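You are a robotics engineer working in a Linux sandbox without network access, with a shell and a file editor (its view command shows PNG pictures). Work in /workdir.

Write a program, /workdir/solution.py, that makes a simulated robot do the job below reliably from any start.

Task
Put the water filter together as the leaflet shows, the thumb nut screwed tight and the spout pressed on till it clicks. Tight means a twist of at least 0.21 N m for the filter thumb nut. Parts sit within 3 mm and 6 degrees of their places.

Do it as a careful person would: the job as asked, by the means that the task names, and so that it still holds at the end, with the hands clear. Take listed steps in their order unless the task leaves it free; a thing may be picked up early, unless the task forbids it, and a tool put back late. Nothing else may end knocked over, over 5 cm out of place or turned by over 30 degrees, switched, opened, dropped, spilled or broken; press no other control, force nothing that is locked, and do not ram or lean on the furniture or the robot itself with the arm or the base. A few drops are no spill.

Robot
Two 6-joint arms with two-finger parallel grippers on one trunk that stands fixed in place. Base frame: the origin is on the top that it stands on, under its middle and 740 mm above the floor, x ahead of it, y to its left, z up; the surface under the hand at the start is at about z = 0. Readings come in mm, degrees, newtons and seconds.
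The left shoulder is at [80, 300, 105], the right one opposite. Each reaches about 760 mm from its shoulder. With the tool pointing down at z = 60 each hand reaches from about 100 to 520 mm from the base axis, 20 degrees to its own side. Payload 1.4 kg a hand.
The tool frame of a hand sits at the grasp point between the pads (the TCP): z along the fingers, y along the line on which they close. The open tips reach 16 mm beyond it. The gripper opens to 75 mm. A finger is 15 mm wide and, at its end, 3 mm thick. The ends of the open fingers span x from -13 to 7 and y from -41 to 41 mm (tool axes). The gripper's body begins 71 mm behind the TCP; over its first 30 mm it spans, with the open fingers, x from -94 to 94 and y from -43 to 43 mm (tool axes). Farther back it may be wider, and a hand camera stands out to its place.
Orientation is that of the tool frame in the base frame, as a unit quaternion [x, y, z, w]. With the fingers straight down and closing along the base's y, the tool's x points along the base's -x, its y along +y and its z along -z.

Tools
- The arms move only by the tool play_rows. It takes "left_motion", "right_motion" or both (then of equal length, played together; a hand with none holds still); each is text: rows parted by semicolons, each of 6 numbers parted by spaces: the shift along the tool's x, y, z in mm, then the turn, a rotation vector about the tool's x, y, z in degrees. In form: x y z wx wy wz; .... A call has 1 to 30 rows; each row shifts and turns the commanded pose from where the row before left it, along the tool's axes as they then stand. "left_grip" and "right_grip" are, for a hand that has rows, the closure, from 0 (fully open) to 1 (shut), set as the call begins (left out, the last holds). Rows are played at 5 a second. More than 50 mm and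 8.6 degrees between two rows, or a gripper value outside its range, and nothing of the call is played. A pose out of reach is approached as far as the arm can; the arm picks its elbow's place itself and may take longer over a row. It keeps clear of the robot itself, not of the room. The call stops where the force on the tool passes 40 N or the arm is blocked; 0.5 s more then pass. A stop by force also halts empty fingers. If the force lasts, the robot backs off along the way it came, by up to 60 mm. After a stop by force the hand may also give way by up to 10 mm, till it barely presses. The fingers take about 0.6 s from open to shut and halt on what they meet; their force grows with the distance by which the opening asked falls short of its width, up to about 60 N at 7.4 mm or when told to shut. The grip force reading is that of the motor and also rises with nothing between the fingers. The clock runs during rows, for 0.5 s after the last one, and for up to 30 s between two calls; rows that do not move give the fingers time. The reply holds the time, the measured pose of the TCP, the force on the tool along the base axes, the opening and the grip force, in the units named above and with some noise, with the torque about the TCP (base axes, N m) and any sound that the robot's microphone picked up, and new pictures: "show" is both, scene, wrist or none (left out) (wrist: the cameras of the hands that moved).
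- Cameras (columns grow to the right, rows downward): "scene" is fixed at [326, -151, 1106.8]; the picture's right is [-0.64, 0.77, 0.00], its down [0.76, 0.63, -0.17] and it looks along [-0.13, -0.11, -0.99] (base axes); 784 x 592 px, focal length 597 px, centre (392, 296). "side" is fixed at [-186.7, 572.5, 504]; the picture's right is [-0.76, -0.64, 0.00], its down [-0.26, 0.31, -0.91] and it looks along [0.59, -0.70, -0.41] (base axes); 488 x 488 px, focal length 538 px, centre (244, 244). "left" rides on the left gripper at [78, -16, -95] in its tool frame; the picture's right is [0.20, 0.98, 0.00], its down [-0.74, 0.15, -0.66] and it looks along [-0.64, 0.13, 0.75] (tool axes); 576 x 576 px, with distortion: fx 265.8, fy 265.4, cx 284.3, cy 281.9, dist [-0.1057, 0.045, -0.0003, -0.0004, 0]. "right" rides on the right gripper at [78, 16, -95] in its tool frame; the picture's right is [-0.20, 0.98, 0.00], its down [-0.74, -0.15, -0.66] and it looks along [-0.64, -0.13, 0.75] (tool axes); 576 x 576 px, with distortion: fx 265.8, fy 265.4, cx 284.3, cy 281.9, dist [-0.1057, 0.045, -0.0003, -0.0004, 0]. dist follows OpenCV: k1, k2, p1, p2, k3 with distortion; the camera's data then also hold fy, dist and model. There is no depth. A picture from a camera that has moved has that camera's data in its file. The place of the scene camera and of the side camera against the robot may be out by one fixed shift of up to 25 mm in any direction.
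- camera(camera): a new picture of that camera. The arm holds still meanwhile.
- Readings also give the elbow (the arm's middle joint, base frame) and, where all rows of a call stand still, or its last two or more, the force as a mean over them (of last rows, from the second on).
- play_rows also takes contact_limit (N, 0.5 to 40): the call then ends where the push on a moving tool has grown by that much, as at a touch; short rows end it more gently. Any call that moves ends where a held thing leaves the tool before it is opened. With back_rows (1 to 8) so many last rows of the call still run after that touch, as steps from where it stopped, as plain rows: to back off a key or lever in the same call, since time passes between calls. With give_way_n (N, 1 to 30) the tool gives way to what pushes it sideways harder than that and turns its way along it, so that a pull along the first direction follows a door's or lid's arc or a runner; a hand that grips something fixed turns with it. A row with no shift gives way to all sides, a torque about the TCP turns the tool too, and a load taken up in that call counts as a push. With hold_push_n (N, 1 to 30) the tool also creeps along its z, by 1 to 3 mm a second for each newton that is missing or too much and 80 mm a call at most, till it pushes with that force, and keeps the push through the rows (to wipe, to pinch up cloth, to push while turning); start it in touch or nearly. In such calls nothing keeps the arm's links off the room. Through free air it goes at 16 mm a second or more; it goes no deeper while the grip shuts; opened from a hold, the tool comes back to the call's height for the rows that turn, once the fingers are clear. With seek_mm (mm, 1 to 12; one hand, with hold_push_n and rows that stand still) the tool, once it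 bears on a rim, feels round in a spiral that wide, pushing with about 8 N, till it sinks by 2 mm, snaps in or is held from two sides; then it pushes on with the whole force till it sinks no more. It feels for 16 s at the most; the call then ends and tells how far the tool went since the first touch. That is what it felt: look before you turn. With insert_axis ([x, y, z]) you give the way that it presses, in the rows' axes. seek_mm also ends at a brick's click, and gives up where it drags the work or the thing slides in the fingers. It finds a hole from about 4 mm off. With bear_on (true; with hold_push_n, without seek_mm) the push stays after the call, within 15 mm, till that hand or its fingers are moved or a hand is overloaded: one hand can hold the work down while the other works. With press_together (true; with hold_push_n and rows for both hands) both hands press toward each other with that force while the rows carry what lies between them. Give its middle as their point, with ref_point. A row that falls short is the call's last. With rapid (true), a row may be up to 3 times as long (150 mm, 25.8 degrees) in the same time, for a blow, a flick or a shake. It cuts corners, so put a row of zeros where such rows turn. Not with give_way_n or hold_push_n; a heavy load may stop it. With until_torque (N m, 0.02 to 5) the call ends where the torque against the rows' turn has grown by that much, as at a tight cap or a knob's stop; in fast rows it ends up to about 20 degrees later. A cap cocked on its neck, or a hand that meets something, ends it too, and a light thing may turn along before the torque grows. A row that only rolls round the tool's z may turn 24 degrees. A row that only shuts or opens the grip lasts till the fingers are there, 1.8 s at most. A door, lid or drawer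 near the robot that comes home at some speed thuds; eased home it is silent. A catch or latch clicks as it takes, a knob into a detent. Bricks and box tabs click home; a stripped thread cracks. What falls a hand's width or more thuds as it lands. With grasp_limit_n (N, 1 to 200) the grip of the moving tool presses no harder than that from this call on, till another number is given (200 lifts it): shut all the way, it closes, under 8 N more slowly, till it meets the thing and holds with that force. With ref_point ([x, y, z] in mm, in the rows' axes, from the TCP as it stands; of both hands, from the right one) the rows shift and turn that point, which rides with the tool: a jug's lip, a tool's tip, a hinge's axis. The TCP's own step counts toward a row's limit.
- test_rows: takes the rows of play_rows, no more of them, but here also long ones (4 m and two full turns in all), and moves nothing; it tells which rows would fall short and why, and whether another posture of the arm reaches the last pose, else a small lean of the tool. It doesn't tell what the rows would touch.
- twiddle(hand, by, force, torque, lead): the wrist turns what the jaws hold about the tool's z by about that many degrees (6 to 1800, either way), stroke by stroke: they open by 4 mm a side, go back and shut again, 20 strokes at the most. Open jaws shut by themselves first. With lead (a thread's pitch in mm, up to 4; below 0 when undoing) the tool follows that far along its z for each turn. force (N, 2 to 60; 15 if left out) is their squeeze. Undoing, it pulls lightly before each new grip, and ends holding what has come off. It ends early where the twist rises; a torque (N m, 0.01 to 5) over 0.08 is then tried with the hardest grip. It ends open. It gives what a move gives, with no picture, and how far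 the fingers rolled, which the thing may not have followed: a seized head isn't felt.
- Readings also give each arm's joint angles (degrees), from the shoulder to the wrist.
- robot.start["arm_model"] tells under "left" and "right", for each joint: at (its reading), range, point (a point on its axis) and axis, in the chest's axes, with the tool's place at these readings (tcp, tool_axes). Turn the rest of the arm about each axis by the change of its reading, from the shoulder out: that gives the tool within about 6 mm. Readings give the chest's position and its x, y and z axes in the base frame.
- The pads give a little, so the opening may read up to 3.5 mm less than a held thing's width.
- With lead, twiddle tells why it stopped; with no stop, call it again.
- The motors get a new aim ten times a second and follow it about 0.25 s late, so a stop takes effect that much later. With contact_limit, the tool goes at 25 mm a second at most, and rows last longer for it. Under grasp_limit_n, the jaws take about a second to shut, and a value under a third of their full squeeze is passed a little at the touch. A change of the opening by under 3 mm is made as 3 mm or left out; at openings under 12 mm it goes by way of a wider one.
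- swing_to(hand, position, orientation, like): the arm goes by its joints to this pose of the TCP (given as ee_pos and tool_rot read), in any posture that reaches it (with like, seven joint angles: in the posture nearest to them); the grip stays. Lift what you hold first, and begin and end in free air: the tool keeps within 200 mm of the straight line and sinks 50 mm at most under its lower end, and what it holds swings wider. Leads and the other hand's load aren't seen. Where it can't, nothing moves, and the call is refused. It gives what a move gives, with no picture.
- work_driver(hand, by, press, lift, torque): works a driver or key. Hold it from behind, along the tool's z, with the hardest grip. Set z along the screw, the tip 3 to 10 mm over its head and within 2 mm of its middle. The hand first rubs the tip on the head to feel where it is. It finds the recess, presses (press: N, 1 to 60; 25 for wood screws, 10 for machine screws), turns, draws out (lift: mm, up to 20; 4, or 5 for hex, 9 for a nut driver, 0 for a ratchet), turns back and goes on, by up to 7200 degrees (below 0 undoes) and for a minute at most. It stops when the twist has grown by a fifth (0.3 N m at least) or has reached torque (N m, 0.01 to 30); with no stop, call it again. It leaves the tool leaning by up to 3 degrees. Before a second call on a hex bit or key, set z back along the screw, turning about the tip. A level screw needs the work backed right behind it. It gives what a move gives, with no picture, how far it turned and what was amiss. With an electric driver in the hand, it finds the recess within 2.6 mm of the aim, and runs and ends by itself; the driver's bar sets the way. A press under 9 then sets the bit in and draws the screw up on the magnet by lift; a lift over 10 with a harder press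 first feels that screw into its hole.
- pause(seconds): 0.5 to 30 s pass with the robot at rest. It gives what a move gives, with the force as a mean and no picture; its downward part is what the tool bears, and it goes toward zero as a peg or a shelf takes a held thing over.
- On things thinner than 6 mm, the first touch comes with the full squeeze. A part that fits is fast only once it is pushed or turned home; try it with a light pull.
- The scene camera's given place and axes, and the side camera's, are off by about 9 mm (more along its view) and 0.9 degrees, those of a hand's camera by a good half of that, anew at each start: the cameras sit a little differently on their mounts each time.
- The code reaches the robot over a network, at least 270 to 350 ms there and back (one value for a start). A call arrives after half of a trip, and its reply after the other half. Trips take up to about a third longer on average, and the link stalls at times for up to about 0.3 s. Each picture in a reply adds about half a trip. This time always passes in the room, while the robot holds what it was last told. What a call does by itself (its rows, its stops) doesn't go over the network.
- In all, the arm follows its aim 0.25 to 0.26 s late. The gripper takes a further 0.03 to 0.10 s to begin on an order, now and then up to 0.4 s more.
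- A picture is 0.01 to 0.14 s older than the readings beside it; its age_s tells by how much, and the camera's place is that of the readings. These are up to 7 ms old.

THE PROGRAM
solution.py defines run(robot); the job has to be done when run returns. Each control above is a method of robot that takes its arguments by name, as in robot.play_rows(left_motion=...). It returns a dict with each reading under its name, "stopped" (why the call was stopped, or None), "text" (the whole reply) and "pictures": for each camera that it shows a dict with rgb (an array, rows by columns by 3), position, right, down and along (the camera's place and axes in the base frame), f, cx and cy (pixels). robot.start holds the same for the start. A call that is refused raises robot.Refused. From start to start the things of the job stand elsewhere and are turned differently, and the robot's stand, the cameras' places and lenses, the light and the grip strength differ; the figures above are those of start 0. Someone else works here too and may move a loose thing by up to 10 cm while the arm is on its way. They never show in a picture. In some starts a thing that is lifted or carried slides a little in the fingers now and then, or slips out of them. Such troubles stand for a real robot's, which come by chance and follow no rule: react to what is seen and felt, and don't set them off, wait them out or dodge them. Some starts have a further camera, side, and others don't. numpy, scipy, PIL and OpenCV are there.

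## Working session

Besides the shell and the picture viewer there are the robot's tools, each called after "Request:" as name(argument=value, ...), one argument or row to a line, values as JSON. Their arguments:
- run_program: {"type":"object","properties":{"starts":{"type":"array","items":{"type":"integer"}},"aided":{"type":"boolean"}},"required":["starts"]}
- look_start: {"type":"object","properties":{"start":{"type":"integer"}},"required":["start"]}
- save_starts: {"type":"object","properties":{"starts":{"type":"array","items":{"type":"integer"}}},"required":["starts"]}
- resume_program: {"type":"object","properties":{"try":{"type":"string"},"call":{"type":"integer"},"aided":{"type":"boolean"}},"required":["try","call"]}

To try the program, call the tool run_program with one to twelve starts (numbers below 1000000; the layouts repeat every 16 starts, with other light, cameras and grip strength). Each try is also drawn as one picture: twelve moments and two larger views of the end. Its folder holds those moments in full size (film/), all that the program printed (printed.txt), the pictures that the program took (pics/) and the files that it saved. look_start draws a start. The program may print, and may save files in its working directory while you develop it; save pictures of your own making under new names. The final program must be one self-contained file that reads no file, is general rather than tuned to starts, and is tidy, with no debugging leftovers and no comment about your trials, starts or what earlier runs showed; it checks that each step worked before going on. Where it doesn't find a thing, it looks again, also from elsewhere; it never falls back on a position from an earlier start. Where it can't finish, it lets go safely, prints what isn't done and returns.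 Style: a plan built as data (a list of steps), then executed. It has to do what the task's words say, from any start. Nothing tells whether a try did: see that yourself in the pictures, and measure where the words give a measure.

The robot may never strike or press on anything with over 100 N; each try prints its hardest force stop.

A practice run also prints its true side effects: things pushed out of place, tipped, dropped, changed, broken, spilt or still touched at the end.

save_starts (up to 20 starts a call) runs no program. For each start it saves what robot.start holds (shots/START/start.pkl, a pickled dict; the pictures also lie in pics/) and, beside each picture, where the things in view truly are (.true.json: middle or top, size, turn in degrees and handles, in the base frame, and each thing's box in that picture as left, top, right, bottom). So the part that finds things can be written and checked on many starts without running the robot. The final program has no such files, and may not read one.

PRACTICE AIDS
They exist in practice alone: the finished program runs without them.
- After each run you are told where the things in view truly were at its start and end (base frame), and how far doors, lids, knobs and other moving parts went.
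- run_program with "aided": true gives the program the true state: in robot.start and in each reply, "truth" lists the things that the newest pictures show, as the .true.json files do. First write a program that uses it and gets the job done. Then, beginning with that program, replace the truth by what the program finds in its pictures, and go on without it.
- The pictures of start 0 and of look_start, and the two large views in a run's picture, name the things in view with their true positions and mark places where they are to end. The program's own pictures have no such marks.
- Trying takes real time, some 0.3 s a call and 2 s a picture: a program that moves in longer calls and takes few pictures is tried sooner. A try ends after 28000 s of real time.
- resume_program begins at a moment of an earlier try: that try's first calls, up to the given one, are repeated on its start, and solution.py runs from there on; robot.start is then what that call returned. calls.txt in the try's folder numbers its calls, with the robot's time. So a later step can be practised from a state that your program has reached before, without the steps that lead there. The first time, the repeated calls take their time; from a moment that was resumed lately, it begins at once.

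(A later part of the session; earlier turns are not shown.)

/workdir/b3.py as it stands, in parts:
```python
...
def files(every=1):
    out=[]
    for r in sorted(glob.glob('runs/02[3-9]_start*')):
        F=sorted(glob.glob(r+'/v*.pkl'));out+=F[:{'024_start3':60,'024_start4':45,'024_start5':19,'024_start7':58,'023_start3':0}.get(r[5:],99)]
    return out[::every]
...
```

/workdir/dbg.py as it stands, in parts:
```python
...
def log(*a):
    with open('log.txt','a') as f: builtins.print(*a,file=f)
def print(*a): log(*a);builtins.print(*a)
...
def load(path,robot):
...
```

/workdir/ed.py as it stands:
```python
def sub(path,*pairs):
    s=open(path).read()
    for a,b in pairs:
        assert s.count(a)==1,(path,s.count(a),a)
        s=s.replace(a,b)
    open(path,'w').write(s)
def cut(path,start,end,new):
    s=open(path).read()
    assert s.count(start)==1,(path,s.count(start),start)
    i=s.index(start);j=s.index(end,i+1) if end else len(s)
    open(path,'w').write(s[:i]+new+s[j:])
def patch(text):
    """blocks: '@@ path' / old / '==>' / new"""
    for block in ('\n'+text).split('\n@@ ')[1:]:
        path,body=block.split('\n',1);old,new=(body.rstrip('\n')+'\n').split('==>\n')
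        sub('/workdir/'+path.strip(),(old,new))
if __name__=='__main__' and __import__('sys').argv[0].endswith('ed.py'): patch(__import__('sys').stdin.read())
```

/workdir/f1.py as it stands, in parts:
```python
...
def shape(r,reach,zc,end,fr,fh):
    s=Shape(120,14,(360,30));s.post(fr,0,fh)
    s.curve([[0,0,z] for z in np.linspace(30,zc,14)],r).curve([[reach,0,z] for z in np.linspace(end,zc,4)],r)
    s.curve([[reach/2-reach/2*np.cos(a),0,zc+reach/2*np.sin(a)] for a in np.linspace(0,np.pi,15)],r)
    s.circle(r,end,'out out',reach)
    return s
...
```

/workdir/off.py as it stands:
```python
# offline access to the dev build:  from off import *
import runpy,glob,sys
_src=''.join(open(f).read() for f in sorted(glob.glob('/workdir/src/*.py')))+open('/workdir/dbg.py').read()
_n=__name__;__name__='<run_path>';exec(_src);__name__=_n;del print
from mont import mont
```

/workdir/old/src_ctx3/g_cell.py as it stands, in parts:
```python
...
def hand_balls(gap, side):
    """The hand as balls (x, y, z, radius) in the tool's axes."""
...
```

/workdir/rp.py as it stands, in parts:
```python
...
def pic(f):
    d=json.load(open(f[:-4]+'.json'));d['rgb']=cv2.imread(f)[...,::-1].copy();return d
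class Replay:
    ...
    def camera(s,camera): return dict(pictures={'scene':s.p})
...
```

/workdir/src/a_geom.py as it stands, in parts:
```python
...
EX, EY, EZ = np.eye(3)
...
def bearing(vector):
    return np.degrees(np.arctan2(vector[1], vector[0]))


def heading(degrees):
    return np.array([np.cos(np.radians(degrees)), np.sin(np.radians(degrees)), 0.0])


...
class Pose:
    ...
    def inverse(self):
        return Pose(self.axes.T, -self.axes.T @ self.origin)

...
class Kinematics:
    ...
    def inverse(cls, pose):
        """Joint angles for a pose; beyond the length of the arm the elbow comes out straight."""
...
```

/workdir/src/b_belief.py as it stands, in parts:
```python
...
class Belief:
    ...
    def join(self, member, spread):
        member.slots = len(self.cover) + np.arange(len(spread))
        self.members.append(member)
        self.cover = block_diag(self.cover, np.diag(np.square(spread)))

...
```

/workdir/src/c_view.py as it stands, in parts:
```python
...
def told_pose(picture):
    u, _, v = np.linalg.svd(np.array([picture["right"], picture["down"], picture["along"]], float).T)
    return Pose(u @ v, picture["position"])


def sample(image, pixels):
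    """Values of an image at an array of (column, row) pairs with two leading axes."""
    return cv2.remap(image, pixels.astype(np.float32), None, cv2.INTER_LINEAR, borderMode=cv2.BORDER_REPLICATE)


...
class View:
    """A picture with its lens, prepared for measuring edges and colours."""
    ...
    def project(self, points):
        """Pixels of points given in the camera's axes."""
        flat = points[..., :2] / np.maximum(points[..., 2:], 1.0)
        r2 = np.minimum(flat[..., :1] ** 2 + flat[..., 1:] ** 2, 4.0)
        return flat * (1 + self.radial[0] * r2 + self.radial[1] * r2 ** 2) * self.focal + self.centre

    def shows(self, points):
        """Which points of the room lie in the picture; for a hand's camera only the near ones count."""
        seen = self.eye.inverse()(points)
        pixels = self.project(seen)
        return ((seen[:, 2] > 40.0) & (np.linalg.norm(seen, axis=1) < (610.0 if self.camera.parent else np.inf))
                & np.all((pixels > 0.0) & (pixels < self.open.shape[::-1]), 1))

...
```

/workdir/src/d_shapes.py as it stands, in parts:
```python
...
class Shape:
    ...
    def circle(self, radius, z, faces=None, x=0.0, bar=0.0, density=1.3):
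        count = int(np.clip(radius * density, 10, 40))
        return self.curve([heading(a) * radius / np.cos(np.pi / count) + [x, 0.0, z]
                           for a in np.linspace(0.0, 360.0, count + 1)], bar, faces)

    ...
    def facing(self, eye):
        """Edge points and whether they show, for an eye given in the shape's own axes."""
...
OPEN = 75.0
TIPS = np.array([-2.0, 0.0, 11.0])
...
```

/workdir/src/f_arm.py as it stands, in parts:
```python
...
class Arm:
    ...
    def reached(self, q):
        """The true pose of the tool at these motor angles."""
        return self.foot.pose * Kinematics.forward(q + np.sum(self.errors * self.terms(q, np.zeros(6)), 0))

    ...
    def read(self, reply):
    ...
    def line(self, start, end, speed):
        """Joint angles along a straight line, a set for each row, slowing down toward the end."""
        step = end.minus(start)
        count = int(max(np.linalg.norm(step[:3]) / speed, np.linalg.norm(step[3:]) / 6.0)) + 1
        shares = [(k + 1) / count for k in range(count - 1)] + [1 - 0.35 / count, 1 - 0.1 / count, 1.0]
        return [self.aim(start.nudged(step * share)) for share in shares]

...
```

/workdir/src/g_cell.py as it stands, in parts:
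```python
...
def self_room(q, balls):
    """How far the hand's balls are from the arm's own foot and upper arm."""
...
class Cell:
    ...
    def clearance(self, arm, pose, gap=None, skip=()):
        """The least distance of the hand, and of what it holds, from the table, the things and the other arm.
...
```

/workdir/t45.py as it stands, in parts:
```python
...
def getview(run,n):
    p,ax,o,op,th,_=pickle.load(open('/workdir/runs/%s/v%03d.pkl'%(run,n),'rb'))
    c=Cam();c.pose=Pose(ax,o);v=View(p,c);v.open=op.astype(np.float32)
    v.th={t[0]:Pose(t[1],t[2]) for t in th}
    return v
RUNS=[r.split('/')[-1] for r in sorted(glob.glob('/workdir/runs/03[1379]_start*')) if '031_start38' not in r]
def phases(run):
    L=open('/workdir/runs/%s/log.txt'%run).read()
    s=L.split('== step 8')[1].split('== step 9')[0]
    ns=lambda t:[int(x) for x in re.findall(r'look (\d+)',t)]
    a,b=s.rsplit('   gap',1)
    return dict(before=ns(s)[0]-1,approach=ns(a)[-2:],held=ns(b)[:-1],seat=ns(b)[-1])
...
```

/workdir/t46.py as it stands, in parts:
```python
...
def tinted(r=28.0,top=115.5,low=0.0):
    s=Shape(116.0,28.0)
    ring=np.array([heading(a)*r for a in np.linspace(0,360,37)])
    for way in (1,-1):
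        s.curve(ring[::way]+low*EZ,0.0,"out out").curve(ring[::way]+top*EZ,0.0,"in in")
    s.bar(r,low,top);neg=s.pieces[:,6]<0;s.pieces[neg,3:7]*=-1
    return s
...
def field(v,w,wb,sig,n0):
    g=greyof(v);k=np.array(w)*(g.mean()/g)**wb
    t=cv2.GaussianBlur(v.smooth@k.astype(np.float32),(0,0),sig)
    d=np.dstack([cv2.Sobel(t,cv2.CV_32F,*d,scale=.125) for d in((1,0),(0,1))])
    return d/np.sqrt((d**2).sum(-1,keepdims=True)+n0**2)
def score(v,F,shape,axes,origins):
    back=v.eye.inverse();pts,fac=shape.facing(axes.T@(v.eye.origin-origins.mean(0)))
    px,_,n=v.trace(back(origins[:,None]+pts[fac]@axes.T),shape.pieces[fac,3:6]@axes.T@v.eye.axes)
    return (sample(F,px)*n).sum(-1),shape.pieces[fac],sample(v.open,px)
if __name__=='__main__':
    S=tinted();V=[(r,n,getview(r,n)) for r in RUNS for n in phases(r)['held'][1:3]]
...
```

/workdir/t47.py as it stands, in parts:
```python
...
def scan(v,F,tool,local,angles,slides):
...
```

```bash
cd /workdir && python3 ed.py <<'EOF'
@@ src/g_cell.py
    """A held thing as small balls along its edges, in its holder's axes."""
    middles = thing.shape.pieces[::3, :3]
    return np.c_[thing.local(middles), np.abs(thing.shape.pieces[::3, 6])]
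==>
    """A thing as small balls just under its skin, in its holder's axes."""
    points = [[x, 0.0, z] + (outer - 2.0) * heading(a) for x, _, outer, low, high in thing.shape.tubes + thing.shape.hull
              for z in np.linspace(low + 2.0, high - 2.0, int((high - low) / 25.0) + 2) for a in np.arange(0.0, 360.0, 700.0 / outer)]
    return np.c_[thing.local(np.array(points)), np.full(len(points), 2.0)]
@@ src/g_cell.py
        """Joint angles that take the hand to a pose, no higher over the things than is needed."""
        start, routes, balls = arm.pose, [], hand_balls(OPEN, arm.side)[::2]
        enough = min(22.0, self.clearance(arm, start) - 1.5, self.clearance(arm, goal) - 1.5)
==>
        """Joint angles that take the hand to a pose, no higher than is needed; only near its ends may room be tight."""
        start, routes, balls = arm.pose, [], hand_balls(OPEN, arm.side)[::2]
        ends = [(end.origin, self.clearance(arm, end) - 1.5) for end in (start, goal)]

        def spare(q):
            pose = arm.reached(q)
            needed = min(22.0, *(room + 0.3 * np.linalg.norm((pose.origin - origin)[:2]) for origin, room in ends))
            return min(self.clearance(arm, pose), self_room(q, balls) + 15.0) - needed

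@@ src/g_cell.py
            room = min(min(self.clearance(arm, arm.reached(q)), self_room(q, balls) + 15.0) for q in path)
            routes.append((room, path))
            if room > enough:
                break
==>
            routes.append((min(map(spare, path)), path))
            if routes[-1][0] > 0.0:
                break
EOF
cat mock.py; grep -n "thing_balls" src/*.py
```

```text
# logic-only mock: python3 mock.py RUN/pN FROM faultrate seeds...
exec(open("/workdir/off.py").read().replace("from mont import mont",""))
import traceback,os
os.chdir('/tmp');log=lambda *a:None
class Refused(Exception): pass
PIC=pickle.load(open('/workdir/shots/0/start.pkl','rb'))['pictures']
class Fake:
    Refused=Refused
    def bind(s,job,rate,seed):
        s.job,s.rate,s.rng,s.n,s.turned=job,rate,np.random.default_rng(seed),0,0.
        s.st={a.name:dict(cmd=Kinematics.forward(a.command),q=a.q.copy(),gap=a.gap,arm=a) for a in job.cell.arms}
    def fault(s,k=1): return s.rng.random()<s.rate*k
    def camera(s,camera): return dict(pictures=PIC)
    def play_rows(s,**k):
        s.n+=1;rep=dict(stopped=None,pictures=dict(PIC),time=s.n)
        if s.n>3000: raise RuntimeError('endless')
        for n,t in s.st.items():
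            a=t['arm'];F=np.zeros(3);T=np.array([0,0,.1])
            if n+'_motion' in k:
                rows=np.array([r.split() for r in k[n+'_motion'].split(';')],float);m=3 if k.get('rapid') else 1
                if len(rows)>30 or np.linalg.norm(rows[:,:3],axis=1).max()>50*m or np.linalg.norm(rows[:,3:],axis=1).max()>8.6*m or not np.isfinite(rows).all(): raise RuntimeError('refused %s'%rows)
                q0=t['q'].copy()
                for r in rows:
                    t['cmd']=t['cmd']*Pose(turn(r[3:],1),r[:3]);c=Kinematics.inverse(t['cmd']);b=Arm.BAND+Arm.BAND_PER_LOAD*abs(Kinematics.loads(c))
                    if Kinematics.margin(c)<-1 and c[2]>30 or c[2]<16: print('  beyond limit',np.round(c))
                    t['q']=np.clip(t['q'],c-b,c+b)
                t['q']+=s.rng.normal(size=6)*.1*(abs(t['q']-q0)>.1)
                if n+'_grip' in k:
                    w=OPEN*(1-k[n+'_grip']);tip=a.pose(TIPS)
                    near=min((x for x in s.job.cell.things if x.kind in GRIPS),key=lambda x:min(np.linalg.norm(x.pose(h(TIPS))-tip) for h in GRIPS[x.kind].holds))
                    t['gap']=w if w>1 else (0 if s.fault() else GRIPS[near.kind].width-1)
                    if 'until_torque' in k:
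                        s.turned+=130;near.local=Pose(near.local.axes,at_height(near.local.origin,max(159.3-s.turned/360*1.35,152)))
                if s.turned>1500 and abs(t['gap']-30)<.1 and 'until_torque' not in k: s.turned+=15;T[2]+=max(s.turned-2000,0)*.0037
                if a.held and s.fault(.3): t['gap']=0;rep['stopped']='held thing left'
                elif s.fault(.1): rep['stopped']='force'
                if a.held and a.held.kind=='spout' and len(rows)==4 and s.rng.random()<.3: rep['heard']='snap'
            p=Kinematics.forward(t['q'])
            rep.update({n+'_tool_rot':Rotation.from_matrix(p.axes).as_quat(),n+'_ee_pos':p.origin+a.stand,n+'_finger_gap':t['gap'],n+'_ft_force':F,n+'_torque':T})
        if rep['stopped']:
            for t in s.st.values(): t['cmd']=Kinematics.forward(t['q'])
        return rep
def absorb(belief,view,things,others):
    for t in things:
        t.shown=float(view.shows(t.pose([[0,0,0],[0,0,t.shape.height]])).any() and not(t.fallen and t.doubted));t.found=bool(t.shown) and not R.fault(.5);t.match=.9*t.found
        if t.kind!='fingers' and isinstance(t.parent,Arm) and R.fault(.3): t.local=t.local.nudged(R.rng.normal(size=6)*[3,0,3,0,15,0])
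def gather(self,view):
    for t in self.things:
        if t.doubted and R.rng.random()<.5:
            t.doubted=False
            if t.kind!='tray': t.put(Pose(t.pose.axes,t.pose.origin+np.r_[R.rng.normal(size=2)*15,0]),lying(1))
Cell.gather=gather;Cell.look=_look;Arm.send=_send
def note(*a):
    if os.environ.get('V'): print('  ',*a)
def note_offset(*a): pass
for seed in map(int,sys.argv[4:]):
    R=Fake();job=load(sys.argv[1],R);R.bind(job,float(sys.argv[3]),seed);t0=time.time()
    try:
        try:
            for k in range(int(sys.argv[2]),len(PLAN)): carry_out(job,*PLAN[k])
            print(seed,'DONE',R.n,'%.0fs'%(time.time()-t0))
        except Trouble as e:
            print(seed,"STOPPED",k,e,job.base.pose.origin,bearing(job.base.pose.axes[:,0]));pickle.dump([(t.kind,t.pose.axes,t.pose.origin) for t in job.cell.things],open("/tmp/stop.pkl","wb"))
            with suppress(Trouble): job.leave_off()
    except Exception: print(seed,traceback.format_exc()[-900:])
src/g_cell.py:9:def thing_balls(thing):
src/g_cell.py:225:            balls = np.vstack([balls, thing_balls(arm.held)])
src/h_job.py:127:        balls = thing_balls(thing)
```

```bash
cd /workdir && cat > t51.py <<'EOF'
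exec(open('/workdir/t46.py').read().split("\nif __name__")[0])
S=tinted(27.3)
for r in RUNS:
    ph=phases(r);line=[]
    for n in (ph['seat'],ph['before']):
        v=getview(r,n);F=field(v,(-1,.5,.5),.7,1.6,.5);B=v.th['base']
        o=B(np.mgrid[-2:3,-2:3,24:29].reshape(3,-1).T*1.)
        s,pc,op=score(v,F,S,B.axes,o);parts=[(pc[:,6]!=0)&(pc[:,2]>10),(pc[:,6]==0)&(pc[:,2]>100)]
        m=np.array([(s*op)[:,p].sum(1)/np.maximum(op[:,p].sum(1),1) for p in parts]);k=np.argmax(m.mean(0))
        L=open('/workdir/runs/%s/log.txt'%r).read()
        line.append('%3d (%3d %3d) open %.1f %.1f'%(100*m[:,k].mean(),*(100*m[:,k]),*(op[k,p].mean() for p in parts)))
    print(r.ljust(13),*line,re.findall(r'seat .*',L.split('== step 8')[1].split('== step 9')[0])[-1],re.findall(r'seat .*',L.split('== step 9')[1].split('== step 10')[0])[-1:],sep=' | ')
EOF
OMP_NUM_THREADS=1 python3 t51.py
```

```text
031_start32   |  57 ( 50  64) open 1.0 1.0 |  10 (-11  32) open 1.0 1.0 | seat True 0.62 [-0.1 -0.2 26.2] | ['seat True 0.91 [ -0.    0.6 136.4]']
031_start33   |  62 ( 65  58) open 0.9 1.0 |   4 ( -2  11) open 1.0 1.0 | seat True 0.62 [ 0.5 -0.1 26.2] | ['seat True 0.94 [  0.3  -0.4 136. ]']
031_start35   |  55 ( 57  53) open 1.0 1.0 |  -2 (-15  11) open 1.0 1.0 | seat True 0.76 [ 0.6  0.5 26.3] | ['seat True 0.96 [ -0.2   0.2 136.2]']
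031_start36   |  45 ( 60  30) open 0.7 1.0 |   0 (-15  14) open 1.0 1.0 | seat True 0.67 [-0.5 -0.5 26.2] | ['seat True 0.91 [ -0.2   0.  136.1]']
031_start37   |  62 ( 62  63) open 1.0 1.0 |   4 (-13  21) open 1.0 1.0 | seat True 0.67 [-0.5  0.2 26.2] | ['seat True 0.95 [  0.4   0.5 136.2]']
031_start39   |  37 ( 57  17) open 1.0 1.0 |  -6 (-20   7) open 1.0 1.0 | seat True 0.71 [ 0.4  0.2 26.3] | ['seat True 0.97 [  0.   0. 136.]']
031_start40   |  32 ( 35  28) open 1.0 1.0 |  -8 (-21   3) open 1.0 1.0 | seat True 0.68 [-0.5  0.3 26.3] | ['seat True 0.98 [ -0.3   0.2 136.6]']
031_start41   |  49 ( 43  55) open 1.0 1.0 |   3 (-18  25) open 1.0 1.0 | seat True 0.65 [-0.3  0.  26.3] | ['seat True 0.93 [  0.3  -0.1 135.9]']
031_start42   |  52 ( 48  55) open 1.0 1.0 |   8 ( -4  21) open 1.0 1.0 | seat True 0.60 [-0.7 -0.6 26. ] | ['seat True 0.92 [ -0.3   0.4 135.8]']
031_start43   |  61 ( 60  62) open 1.0 1.0 |  -4 (-19   9) open 1.0 1.0 | seat True 0.74 [ 0.3  0.  26.4] | ['seat True 0.93 [  0.3  -0.6 136.6]']
033_start106  |  51 ( 46  56) open 1.0 1.0 |   0 ( -6   6) open 1.0 1.0 | seat True 0.72 [-0.7 -0.3 26. ] | ['seat True 0.97 [ -0.2   0.2 135.6]']
033_start111  |  54 ( 50  58) open 1.0 1.0 |   9 ( -2  21) open 1.0 1.0 | seat True 0.62 [-0.2  0.6 26.1] | ['seat True 0.90 [  0.   -0.3 135.6]']
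033_start119  |  57 ( 58  55) open 1.0 1.0 |  -5 (-19   8) open 1.0 1.0 | seat True 0.58 [-0.6  0.7 26.2] | ['seat True 0.91 [ -0.4  -0.4 136.6]']
033_start20   |  52 ( 62  43) open 0.9 1.0 |   1 ( -3   6) open 1.0 1.0 | seat True 0.58 [-0.5 -0.3 26.1] | ['seat True 0.91 [ -0.2   0.1 136.3]']
033_start27   |  12 ( 30  -5) open 0.9 1.0 | -11 (-17  -5) open 1.0 1.0 | seat True 0.54 [ 0.   0.4 26. ] | ['seat True 0.97 [  0.3  -0.3 136.2]']
033_start38   |  28 ( 40  16) open 1.0 1.0 |  -2 ( -9   3) open 1.0 1.0 | seat True 0.58 [ 0.3 -0.3 26. ] | ['seat True 0.90 [ -0.   -0.1 135.8]']
033_start42   |  54 ( 41  68) open 1.0 1.0 |   8 ( -3  19) open 1.0 1.0 | seat True 0.45 [-0.4 -0.2 26. ] | ['seat True 0.95 [ -0.2   0.3 135.9]']
033_start44   |  28 ( 32  24) open 1.0 1.0 |  -7 (-24   8) open 1.0 1.0 | seat True 0.60 [ 0.3  0.4 26. ] | ['seat True 0.93 [ -0.1  -0.2 136.3]']
033_start45   |  23 ( 38   9) open 1.0 1.0 |  -5 (-20   9) open 1.0 1.0 | seat True 0.62 [ 0.3  0.1 26.2] | ['seat True 0.84 [ -0.4  -0.4 136.5]']
033_start46   |  34 ( 33  34) open 1.0 1.0 |  23 ( 14  32) open 1.0 1.0 | seat True 0.68 [-0.4  0.4 26.2] | ['seat True 0.92 [  0.5   0.4 136.5]']
033_start47   |  67 ( 64  70) open 1.0 1.0 |   9 ( -6  24) open 1.0 1.0 | seat True 0.55 [-0.4 -0.1 26.2] | ['seat True 0.92 [ -0.   -0.4 136.1]']
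033_start50   |  41 ( 42  41) open 1.0 1.0 |   8 ( 11   5) open 1.0 1.0 | seat True 0.58 [-0.4 -0.7 25.9] | ['seat True 0.89 [  0.5   0.  136.2]']
037_start101  |  50 ( 43  56) open 1.0 1.0 |  -1 (-14  11) open 1.0 1.0 | seat True 0.54 [-0.3  0.1 26.1] | ['seat True 0.96 [  0.    0.1 135.7]']
037_start103  |  33 ( 27  38) open 1.0 1.0 |  -8 (-25   9) open 1.0 1.0 | seat True 0.68 [-0.5 -0.1 26.3] | ['seat True 0.96 [ -0.3   0.  136.6]']
037_start104  |  28 ( 35  21) open 1.0 1.0 |   4 ( -9  17) open 1.0 1.0 | seat True 0.61 [ 0.1 -0.3 26.2] | ['seat True 0.95 [ -0.2   0.1 136.5]']
037_start108  |  31 ( 32  31) open 1.0 1.0 |  -5 ( -4  -5) open 1.0 1.0 | seat True 0.69 [ 0.1  0.3 26.2] | ['seat True 0.93 [ -0.1  -0.4 136.4]']
039_start48   |  34 ( 38  29) open 1.0 1.0 |  -2 ( -8   2) open 1.0 1.0 | seat True 0.65 [ 0.1 -0.2 26.2] | ['seat True 0.90 [ -0.2   0.2 136.4]']
039_start59   |  31 ( 38  24) open 1.0 1.0 |  -5 (-12   1) open 1.0 1.0 | seat True 0.63 [ 0.5  0.1 26.1] | ['seat True 0.92 [  0.4  -0.3 136.2]']
```

```bash
cd /workdir && cat > t52.py <<'EOF'
exec(open('/workdir/t46.py').read().split("\nif __name__")[0])
cols=[]
for r in ['031_start32','033_start27','033_start45','033_start46','037_start103','033_start44','039_start59','031_start40']:
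    ph=phases(r);ims=[]
    for n in (ph['seat'],ph['before']):
        v=getview(r,n);B=v.th['base'];c=v.project((v.eye.inverse()*B)([0,0,85.]))
        im=cv2.getRectSubPix(v.rgb,(110,170),tuple(map(float,c)))[::-1,::-1]
        ims.append(im[...,::-1])
    cols.append(np.vstack(ims))
cv2.imwrite('/workdir/v/a.png',cv2.resize(np.hstack(cols),None,fx=1.8,fy=1.8,interpolation=cv2.INTER_CUBIC))
EOF
OMP_NUM_THREADS=1 python3 t52.py
```

```text
(no output)
```

View /workdir/v/a.png

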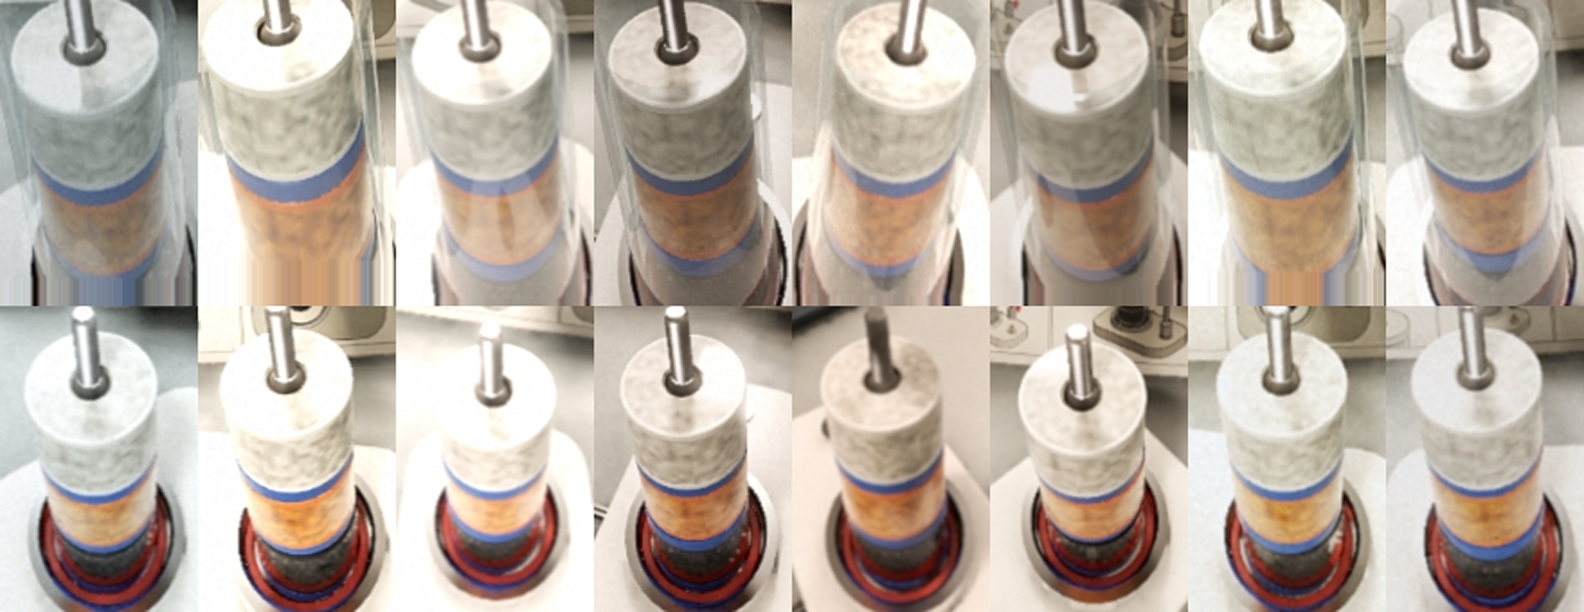

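```bash
cd /workdir && cat > t53.py <<'EOF'
exec(open('/workdir/t46.py').read().split("\nif __name__")[0])
def patch(v,B,zs,r=22.,span=45):
    a=bearing(v.eye.origin-B.origin)
    P=np.array([B.origin+r*heading(a+d)+z*EZ for d in np.linspace(-span,span,9) for z in zs])
    px=v.project(v.eye.inverse()(P))[None];op=(sample(v.open,px)[0]>.99)&v.shows(P)
    return (np.median(sample(v.smooth,px)[0][op],0) if op.mean()>.6 else None)
if __name__=='__main__':
  for r in RUNS:
    L=open('/workdir/runs/%s/log.txt'%r).read();ph=phases(r)
    ns=lambda a,b:[int(x) for x in re.findall(r'look (\d+)',L.split('== step %d '%a)[1].split('== step %d '%b)[0])]
    out=[]
    for group in (ns(6,8),[ph['seat']]+ns(9,11)+(ns(13,16) if '== step 13' in L else [])):
        vals=[]
        for n in group:
            v=getview(r,n);B=v.th['base'];d=v.eye.origin-B([0,0,44])
            if np.linalg.norm(d)>400: continue
            c,m,o=patch(v,B,(38,44,50,55)),patch(v,B,(108,114,120,127)),patch(v,B,(72,78,84,90))
            if c is None or m is None or o is None: continue
            el=np.degrees(np.arctan2(d[2],np.hypot(*d[:2])-22))
            if el<78: vals.append((c.mean()/m.mean(),el,np.ptp(o)/o.max()))
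        vals.sort()
        out.append(' '.join('%3d@%2d'%(100*a,e) for a,e,s in (vals[-4:] if len(out)==0 else vals[:6])).ljust(28)+' sat %.2f-%.2f'%(min([s for _,_,s in vals] or [0]),max([s for _,_,s in vals] or [0])))
    print(r.ljust(13),*out,sep=' | ')
EOF
OMP_NUM_THREADS=1 python3 t53.py
```

```text
031_start32   |  30@69  32@68  32@72  35@73  sat 0.23-0.34 |  56@40  69@51  84@56  84@55  89@66  89@59 sat 0.04-0.43
031_start33   |  28@65  28@71  29@66  30@72  sat 0.42-0.56 |  64@47  65@49  73@55  89@65  94@67  95@67 sat 0.32-0.51
031_start35   |  37@59  44@62  45@62  52@59  sat 0.46-0.58 |  61@39  89@54  95@57  96@64  97@55  98@65 sat 0.22-0.48
031_start36   |  29@67  30@66  30@66  35@64  sat 0.47-0.59 |  75@58  84@56  85@64  89@64  94@65  95@68 sat 0.25-0.45
031_start37   |  29@66  29@63  31@65  32@70  sat 0.43-0.65 |  68@58  68@50  80@53  81@65  85@55  86@65 sat 0.28-0.50
031_start39   |  40@63  40@67  41@67  41@65  sat 0.42-0.57 |  77@54  79@63  81@65  81@65  83@61  85@66 sat 0.14-0.36
031_start40   |  29@65  29@64  30@66  30@63  sat 0.35-0.48 |  59@40  67@46  68@47  69@50  70@51  87@64 sat 0.20-0.50
031_start41   |  36@72  36@72  37@70  39@73  sat 0.33-0.38 |  66@51  68@52  73@54  82@59 102@69 103@70 sat 0.14-0.43
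031_start42   |  26@69  27@70  28@70  29@71  sat 0.40-0.53 |  91@64 105@69 105@69 106@70 108@70 110@71 sat 0.22-0.38
031_start43   |  34@69  35@64  37@62  37@70  sat 0.37-0.59 |  55@43  56@36  56@39  63@50  84@64  86@65 sat 0.23-0.46
033_start106  |  28@69  28@68  29@69  29@69  sat 0.35-0.48 |  64@50  66@46  80@53  85@61  89@57  92@64 sat 0.11-0.42
033_start111  |  33@67  40@62  47@61  48@63  sat 0.47-0.69 |  76@48  82@53  84@59  87@54  90@61  91@62 sat 0.25-0.46
033_start119  |  40@65  41@61  41@65  45@62  sat 0.36-0.60 |  79@53  84@55  85@56  85@57  89@65  91@67 sat 0.15-0.39
033_start20   |  28@66  29@68  31@66  31@65  sat 0.39-0.60 |  72@57  79@55  87@64  87@63  91@64  94@65 sat 0.24-0.43
033_start27   |  27@70  27@67  28@66  29@71  sat 0.36-0.55 |  58@40  59@36  60@42  66@51  88@65  92@66 sat 0.14-0.50
033_start38   |  35@70  36@67  36@66  37@68  sat 0.30-0.45 |  88@56  91@63  93@66  95@52  95@68  96@54 sat 0.15-0.38
033_start42   |  28@70  28@69  28@67  30@71  sat 0.40-0.50 |  66@46  68@50  73@53  82@58  86@63  95@66 sat 0.16-0.50
033_start44   |  27@70  27@69  27@71  28@72  sat 0.41-0.47 |  62@33  62@37  64@32  93@57  94@66  98@68 sat 0.26-0.53
033_start45   |  30@67  31@71  33@70  33@72  sat 0.29-0.37 |  62@28  64@29  84@58  90@58  91@58  92@66 sat 0.13-0.39
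033_start46   |  21@69  21@70  23@70  24@67  sat 0.43-0.63 |  75@59  82@55  82@64  87@63  88@64  93@70 sat 0.27-0.48
033_start47   |  36@61  46@59  47@59  51@57  sat 0.43-0.67 |  80@50  84@59  85@63  90@62  90@64  92@65 sat 0.20-0.35
033_start50   |  26@65  26@70  26@71  28@66  sat 0.38-0.64 |  68@49  84@63  86@64  89@65  92@66  92@65 sat 0.20-0.50
037_start101  |  31@71  32@66  35@63  36@65  sat 0.42-0.79 |  65@46  67@46  89@64  90@64  93@65  95@66 sat 0.37-0.53
037_start103  |  36@64  38@63  38@63  39@62  sat 0.52-0.66 |  59@44  72@55  77@56  82@59  84@59  85@61 sat 0.20-0.50
037_start104  |  26@70  27@70  27@70  28@68  sat 0.41-0.47 |  81@56  82@55  87@63 100@69 101@70 101@70 sat 0.22-0.45
037_start108  |  30@67  31@69  31@69  34@71  sat 0.37-0.49 |  55@37  64@51  66@31  67@31  68@30  68@35 sat 0.24-0.56
039_start48   |  30@67  31@68  33@66  34@65  sat 0.35-0.54 |  58@40  58@40  61@33  66@39  66@37  69@48 sat 0.11-0.50
039_start59   |  33@63  33@64  33@63  38@60  sat 0.42-0.62 |  60@41  62@38  62@34  69@50  90@65  94@66 sat 0.23-0.48
```

```bash
cd /workdir && cat > t54.py <<'EOF'
exec(open('/workdir/rp.py').read())
exec(open('/workdir/t47.py').read().split("\nif __name__")[0])
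R=Replay('038_start59','/workdir/runs/039_start59/start.pkl')
job=load('039_start59/p8',None);arm=job.arm;nominal=job.taken.inverse()*job.source
ims=[]
for n in (222,224,226,228,231,234,237,240):
    n=min(k for k in R.files if k>=n)
    p=pic(R.files[n]);c=Cam();c.pose=told_pose(p);v=View(p,c)
    tool=v.eye*arm.camera.local.inverse();F=field(v,(-1,.5,.5),.7,1.6,.5)
    res=scan(v,F,tool,nominal,np.arange(-50,51,2.),np.mgrid[-12:13:1.5,:1,-12:13:1.5].reshape(3,-1).T)
    b=res[0];near=scan(v,F,tool,nominal,np.arange(-2,3,1.),np.mgrid[-2:3:1.,:1,-2:3:1.].reshape(3,-1).T)[0]
    print(n,'%.2f'%b[0],b[1],b[2],np.round(100*b[3]),'near %.2f'%near[0],np.round(100*near[3]),'foot',b[4].origin-(tool*nominal).origin)
    im=np.ascontiguousarray(v.rgb[...,::-1]);im=cv2.resize(im,None,fx=2,fy=2)
    for P,col in ((b[4],(0,255,0)),(tool*nominal,(255,0,255))):
        pts,fac=S.facing(P.inverse()(v.eye.origin))
        for q in v.project(v.eye.inverse()(P(pts[fac]))): cv2.circle(im,(int(q[0]*2),int(q[1]*2)),1,col,-1)
    ims.append(im[::-1,::-1][480:1152,400:800])
cv2.imwrite('/workdir/v/a.png',np.hstack(ims[:4]))
EOF
OMP_NUM_THREADS=1 python3 t54.py
```

```text
222 0.45 0.0 [-6.  0. -6.] [26. 30. 80.] near 0.12 [22. 15. -2.] foot [0.5 0.  8.5]
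224 0.32 -42.0 [-10.5   0.   -9. ] [44. 19. 32.] near 0.05 [-0. -1. 15.] foot [58.2 11.4 37.7]
226 0.35 4.0 [-7.5  0.  10.5] [17.  9. 78.] near 0.25 [13. -4. 67.] foot [ 6.3  1.2 -3.1]
230 0.32 -10.0 [-1.5  0.  12. ] [36. 23. 38.] near 0.19 [11. 16. 29.] foot [23.4  4.4 -6.7]
232 0.31 2.0 [-6.  0.  6.] [11. 17. 66.] near 0.27 [14.  3. 62.] foot [ 5.3  1.  -0.8]
238 0.31 -30.0 [-12.    0.  -10.5] [43. 13. 37.] near 0.10 [22.  6.  3.] foot [44.7  8.2 28.2]
238 0.31 -30.0 [-12.    0.  -10.5] [43. 13. 37.] near 0.10 [22.  6.  3.] foot [44.7  8.2 28.2]
240 0.33 -34.0 [-12.    0.  -10.5] [47. 14. 37.] near 0.13 [14. 15. 11.] foot [50.4  9.2 30.3]
```

View /workdir/v/a.png

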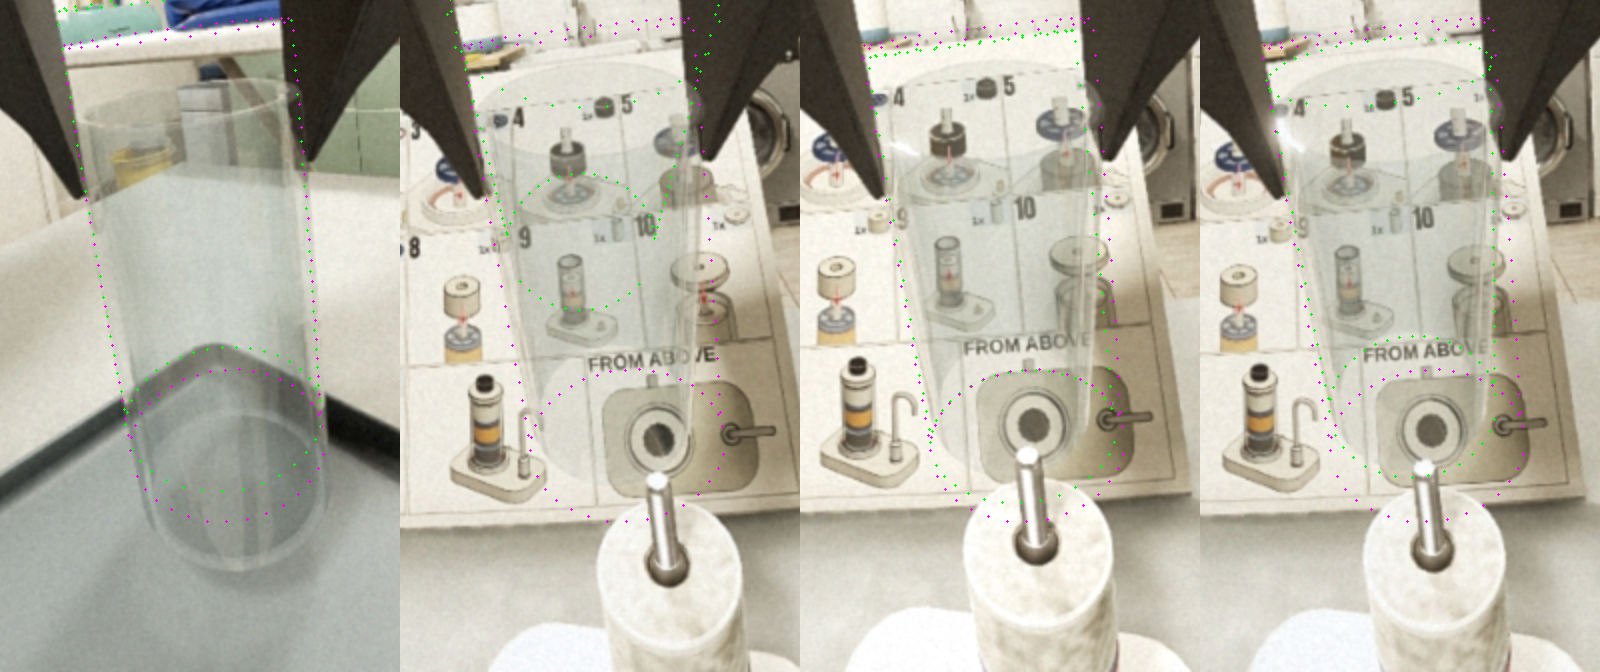

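```bash
cd /workdir && sed -i 's/^ims=\[\]/print([np.round(nominal.minus(h.inverse())) for h in GRIPS["sleeve"].holds]);nominal=GRIPS["sleeve"].holds[int(sys.argv[1])].inverse();print(arm.name,arm.camera.local.minus(R.mount["right"]));ims=[]/; s/np.mgrid\[-12:13:1.5,:1,-12:13:1.5\]/np.mgrid[-16:17:2.,:1,-16:17:2.]/' t54.py && OMP_NUM_THREADS=1 python3 t54.py 2
```

```text
[array([17.,  0., -9., 26., 13., 40.]), array([ 7.,  0., -3., 28.,  5., 38.]), array([-3.,  0.,  4., 31., -2., 36.]), array([-11.,   0.,  13.,  33., -10.,  34.])]
right [-3.4  1.  -0.9  0.   0.8 -0.7]
222 0.46 -4.0 [-14.   0.   2.] [ 60. -14.  92.] near 0.26 [24.  7. 48.] foot [12.5 12.4  8.2]
224 0.38 -4.0 [-6.  0. 16.] [39. 24. 53.] near 0.07 [ 1.  5. 16.] foot [20.4  4.5 -8.1]
226 0.35 -12.0 [-16.   0. -14.] [41. -1. 66.] near 0.18 [15. -2. 40.] foot [20.6  4.  22.2]
230 0.34 -12.0 [-4.  0. 16.] [45. 25. 34.] near 0.17 [16. 24. 12.] foot [30.5  5.8 -8.6]
232 0.34 -12.0 [-16.   0. -16.] [27. 10. 65.] near 0.23 [11.  0. 59.] foot [19.8  3.5 23.4]
238 0.32 22.0 [-10.   0.  -8.] [31. 15. 51.] near 0.10 [21. 11. -1.] foot [-28.6  -5.3  19.8]
238 0.32 22.0 [-10.   0.  -8.] [31. 15. 51.] near 0.10 [21. 11. -1.] foot [-28.6  -5.3  19.8]
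240 0.33 -38.0 [-10.   0. -12.] [52. 10. 36.] near 0.11 [15. 18.  1.] foot [52.7  9.6 30.6]
```

View /workdir/v/a.png

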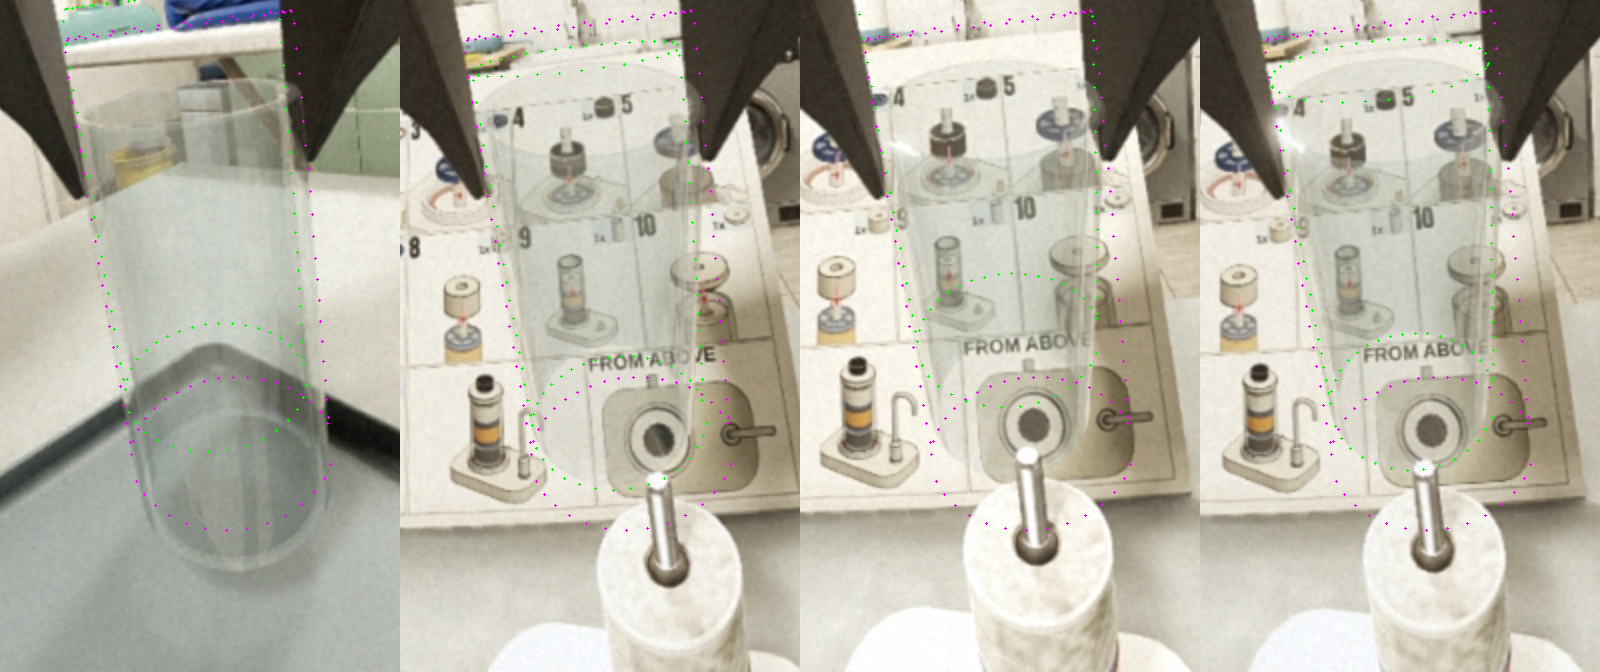

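```bash
cd /workdir && cat > t55.py <<'EOF'
exec(open('/workdir/rp.py').read())
exec(open('/workdir/t47.py').read().split("\nif __name")[0])
R=Replay('038_start59','/workdir/runs/039_start59/start.pkl')
job=load('039_start59/p8',None);arm=job.arm;nominal=job.taken.inverse()*job.source
ph=phases('039_start59');ims=[]
def own(n):
    p=pic(R.files[n]);c=Cam();c.pose=told_pose(p);return View(p,c)
print([k for k in R.files if 215<k<235])
for v in (own(220),getview('039_start59',ph['approach'][-1]),own(222),getview('039_start59',ph['held'][0])):
    tool=v.eye*arm.camera.local.inverse();print(tool(TIPS),np.degrees(np.arccos(-tool.axes[2,2])))
    im=np.ascontiguousarray(v.rgb[...,::-1]);im=cv2.resize(im,None,fx=2,fy=2)
    for P,col in ((tool*nominal,(255,0,255)),):
        pts,fac=S.facing(P.inverse()(v.eye.origin))
        for q in v.project(v.eye.inverse()(P(pts[fac]))): cv2.circle(im,(int(q[0]*2),int(q[1]*2)),1,col,-1)
    ims.append(im[::-1,::-1][480:1152,400:800])
cv2.imwrite('/workdir/v/a.png',np.hstack(ims[:4]))
EOF
OMP_NUM_THREADS=1 python3 t55.py
```

```text
[222, 224, 226, 230, 232]Traceback (most recent call last):
  File "/workdir/t55.py", line 9, in <module>
    for v in (own(220),getview('039_start59',ph['approach'][-1]),own(222),getview('039_start59',ph['held'][0])):
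              ~~~^^^^^
  File "/workdir/t55.py", line 7, in own
    p=pic(R.files[n]);c=Cam();c.pose=told_pose(p);return View(p,c)
          ~~~~~~~^^^
KeyError: 220
```

View /workdir/v/a.png

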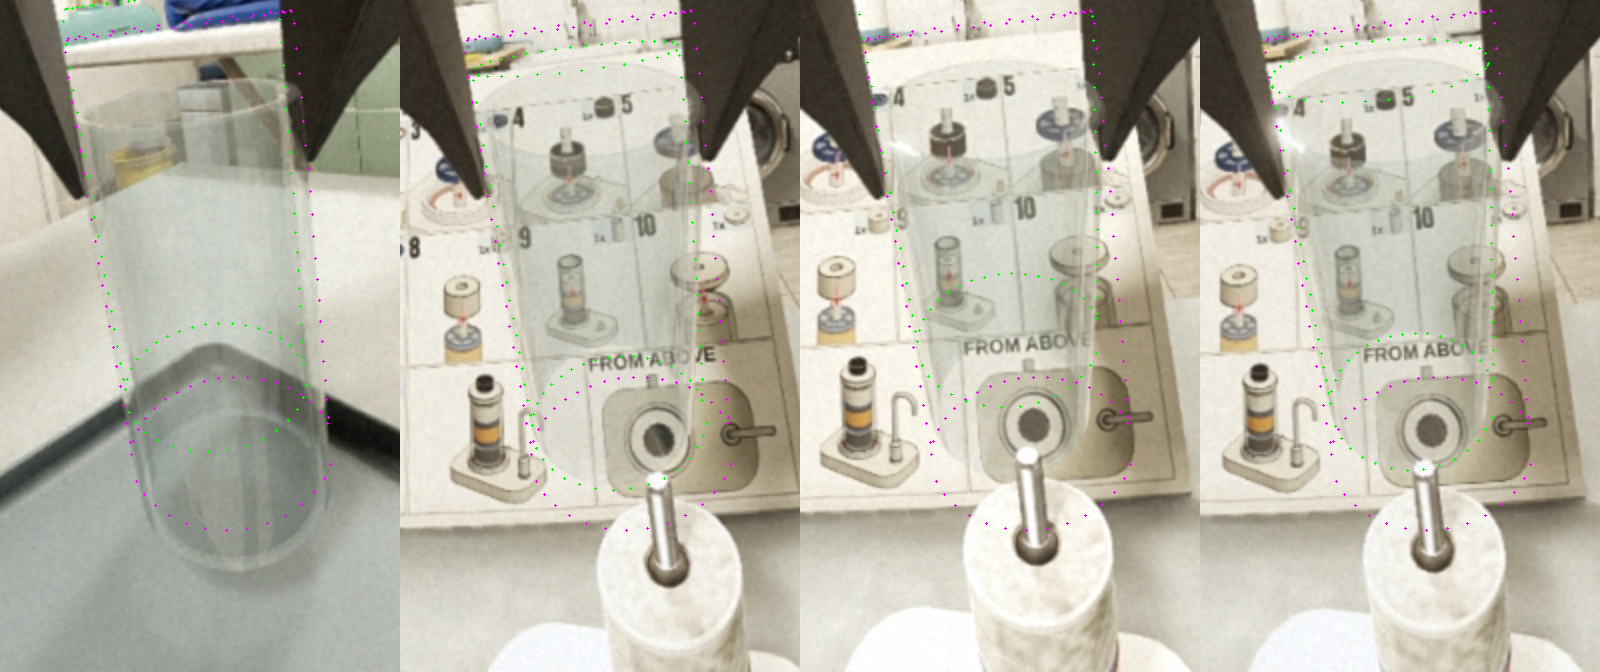

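```bash
cd /workdir && sed -i 's/own(220)/own(max(k for k in R.files if k<222))/' t55.py && OMP_NUM_THREADS=1 python3 t55.py && sed -n 208,226p runs/038_start59/calls.txt | cut -c1-170; awk '/== step 8/,/== step 9/' runs/039_start59/log.txt | cut -c1-200 | head -20
```

```text
[222, 224, 226, 230, 232]
[372.9 209.3 141.2] 43.357708488697284
[379.8 210.5 132.3] 42.13718411990399
[368.9 203.9 136.1] 42.455749863617726
[377.1 206.9 135.9] 42.51226159749512
208 544.4 s play_rows
209 546.5 s play_rows
210 547.6 s play_rows
211 550.8 s play_rows
212 553.1 s play_rows
213 554.1 s play_rows
214 557.0 s play_rows
215 561.5 s play_rows
216 564.6 s play_rows
217 565.7 s play_rows
218 570.5 s play_rows
219 573.6 s play_rows
220 574.7 s play_rows
221 579.6 s play_rows
222 582.9 s play_rows
223 584.0 s play_rows
224 588.5 s play_rows
225 591.5 s play_rows
226 592.6 s play_rows
== step 8 fit the sleeve call 168 t 443 cpu 33
   choose sleeve [-16.2 -16.2 -16.2 -16.2 -16.7 -16.7   6.7   6.2]
   look 56 c170 r jump [ 0.4 -0.2 -0.3 -0.   0.  -0. ] sl7
   look 57 c172 r jump [ 0.5 -0.3  0.   0.   0.  -0.1] tr8 sl6
   at [-0.1 -0.7  1.9 -1.9  1.7 -0.6]
   gap 55.0
   look 58 c178 r jump [ 0.1 -0.5 -0.9 -0.2  0.  -0. ] tr9 sl6
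   slid? False 0.58 -> 0.45 [-1.6  0.   2.9 -0.  -5.  -0.1]
   in hand [-3.3  0.2  4.5 -0.5 -3.  -0.3] [-1.8 -3.2]
   look 59 c180 r jump [-0.1 -0.1 -0.2 -0.   0.1 -0. ] mi7 sl5
   slid? True 0.55 -> 0.58 [ 0.3  0.1  0.2  0.2  3.6 -0.3]
   to 172.0 c181 [ -0.6  -0.8 171.2] sd [0.9 0.6 0.5] tilt [ 2.4 -0.1] F [-1.4  0.5 -0.7]
   look 60 c182 r jump [ 0.1  0.3 -0.1  0.1  0.  -0. ] ba9 mi8 re8 sl6
   slid? True 0.57 -> 0.58 [ 1.1 -0.  -2.4 -0.3  6.3  0.3]
   to 155.0 c183 [ -3.4  -0.3 155.1] sd [1.  0.5 0.6] tilt [ 0.5 -0.2] F [ 3.2 -0.4  2.9]
   look 61 c184 r jump [ 0.1 -0.  -0.1  0.   0.  -0. ] ba7 mi8 re9 di9 sl7
   to 124.0 c185 [ -2.2  -0.5 125.9] sd [0.9 0.4 0.5] tilt [ 1.6 -0.2] F [2.9 0.  2.1]
   to 27.0 c186 [-1.1 -0.2 28.4] sd [1.  0.5 0.6] tilt [ 0.2 -0.4] F [3.3 0.  2.3]
   look 62 c189 r jump [ 0.3  0.1  0.5  0.  -0.1  0. ] ba7 mi8 re8 di9 sl6
   seat True 0.63 [ 0.5  0.1 26.1]
```

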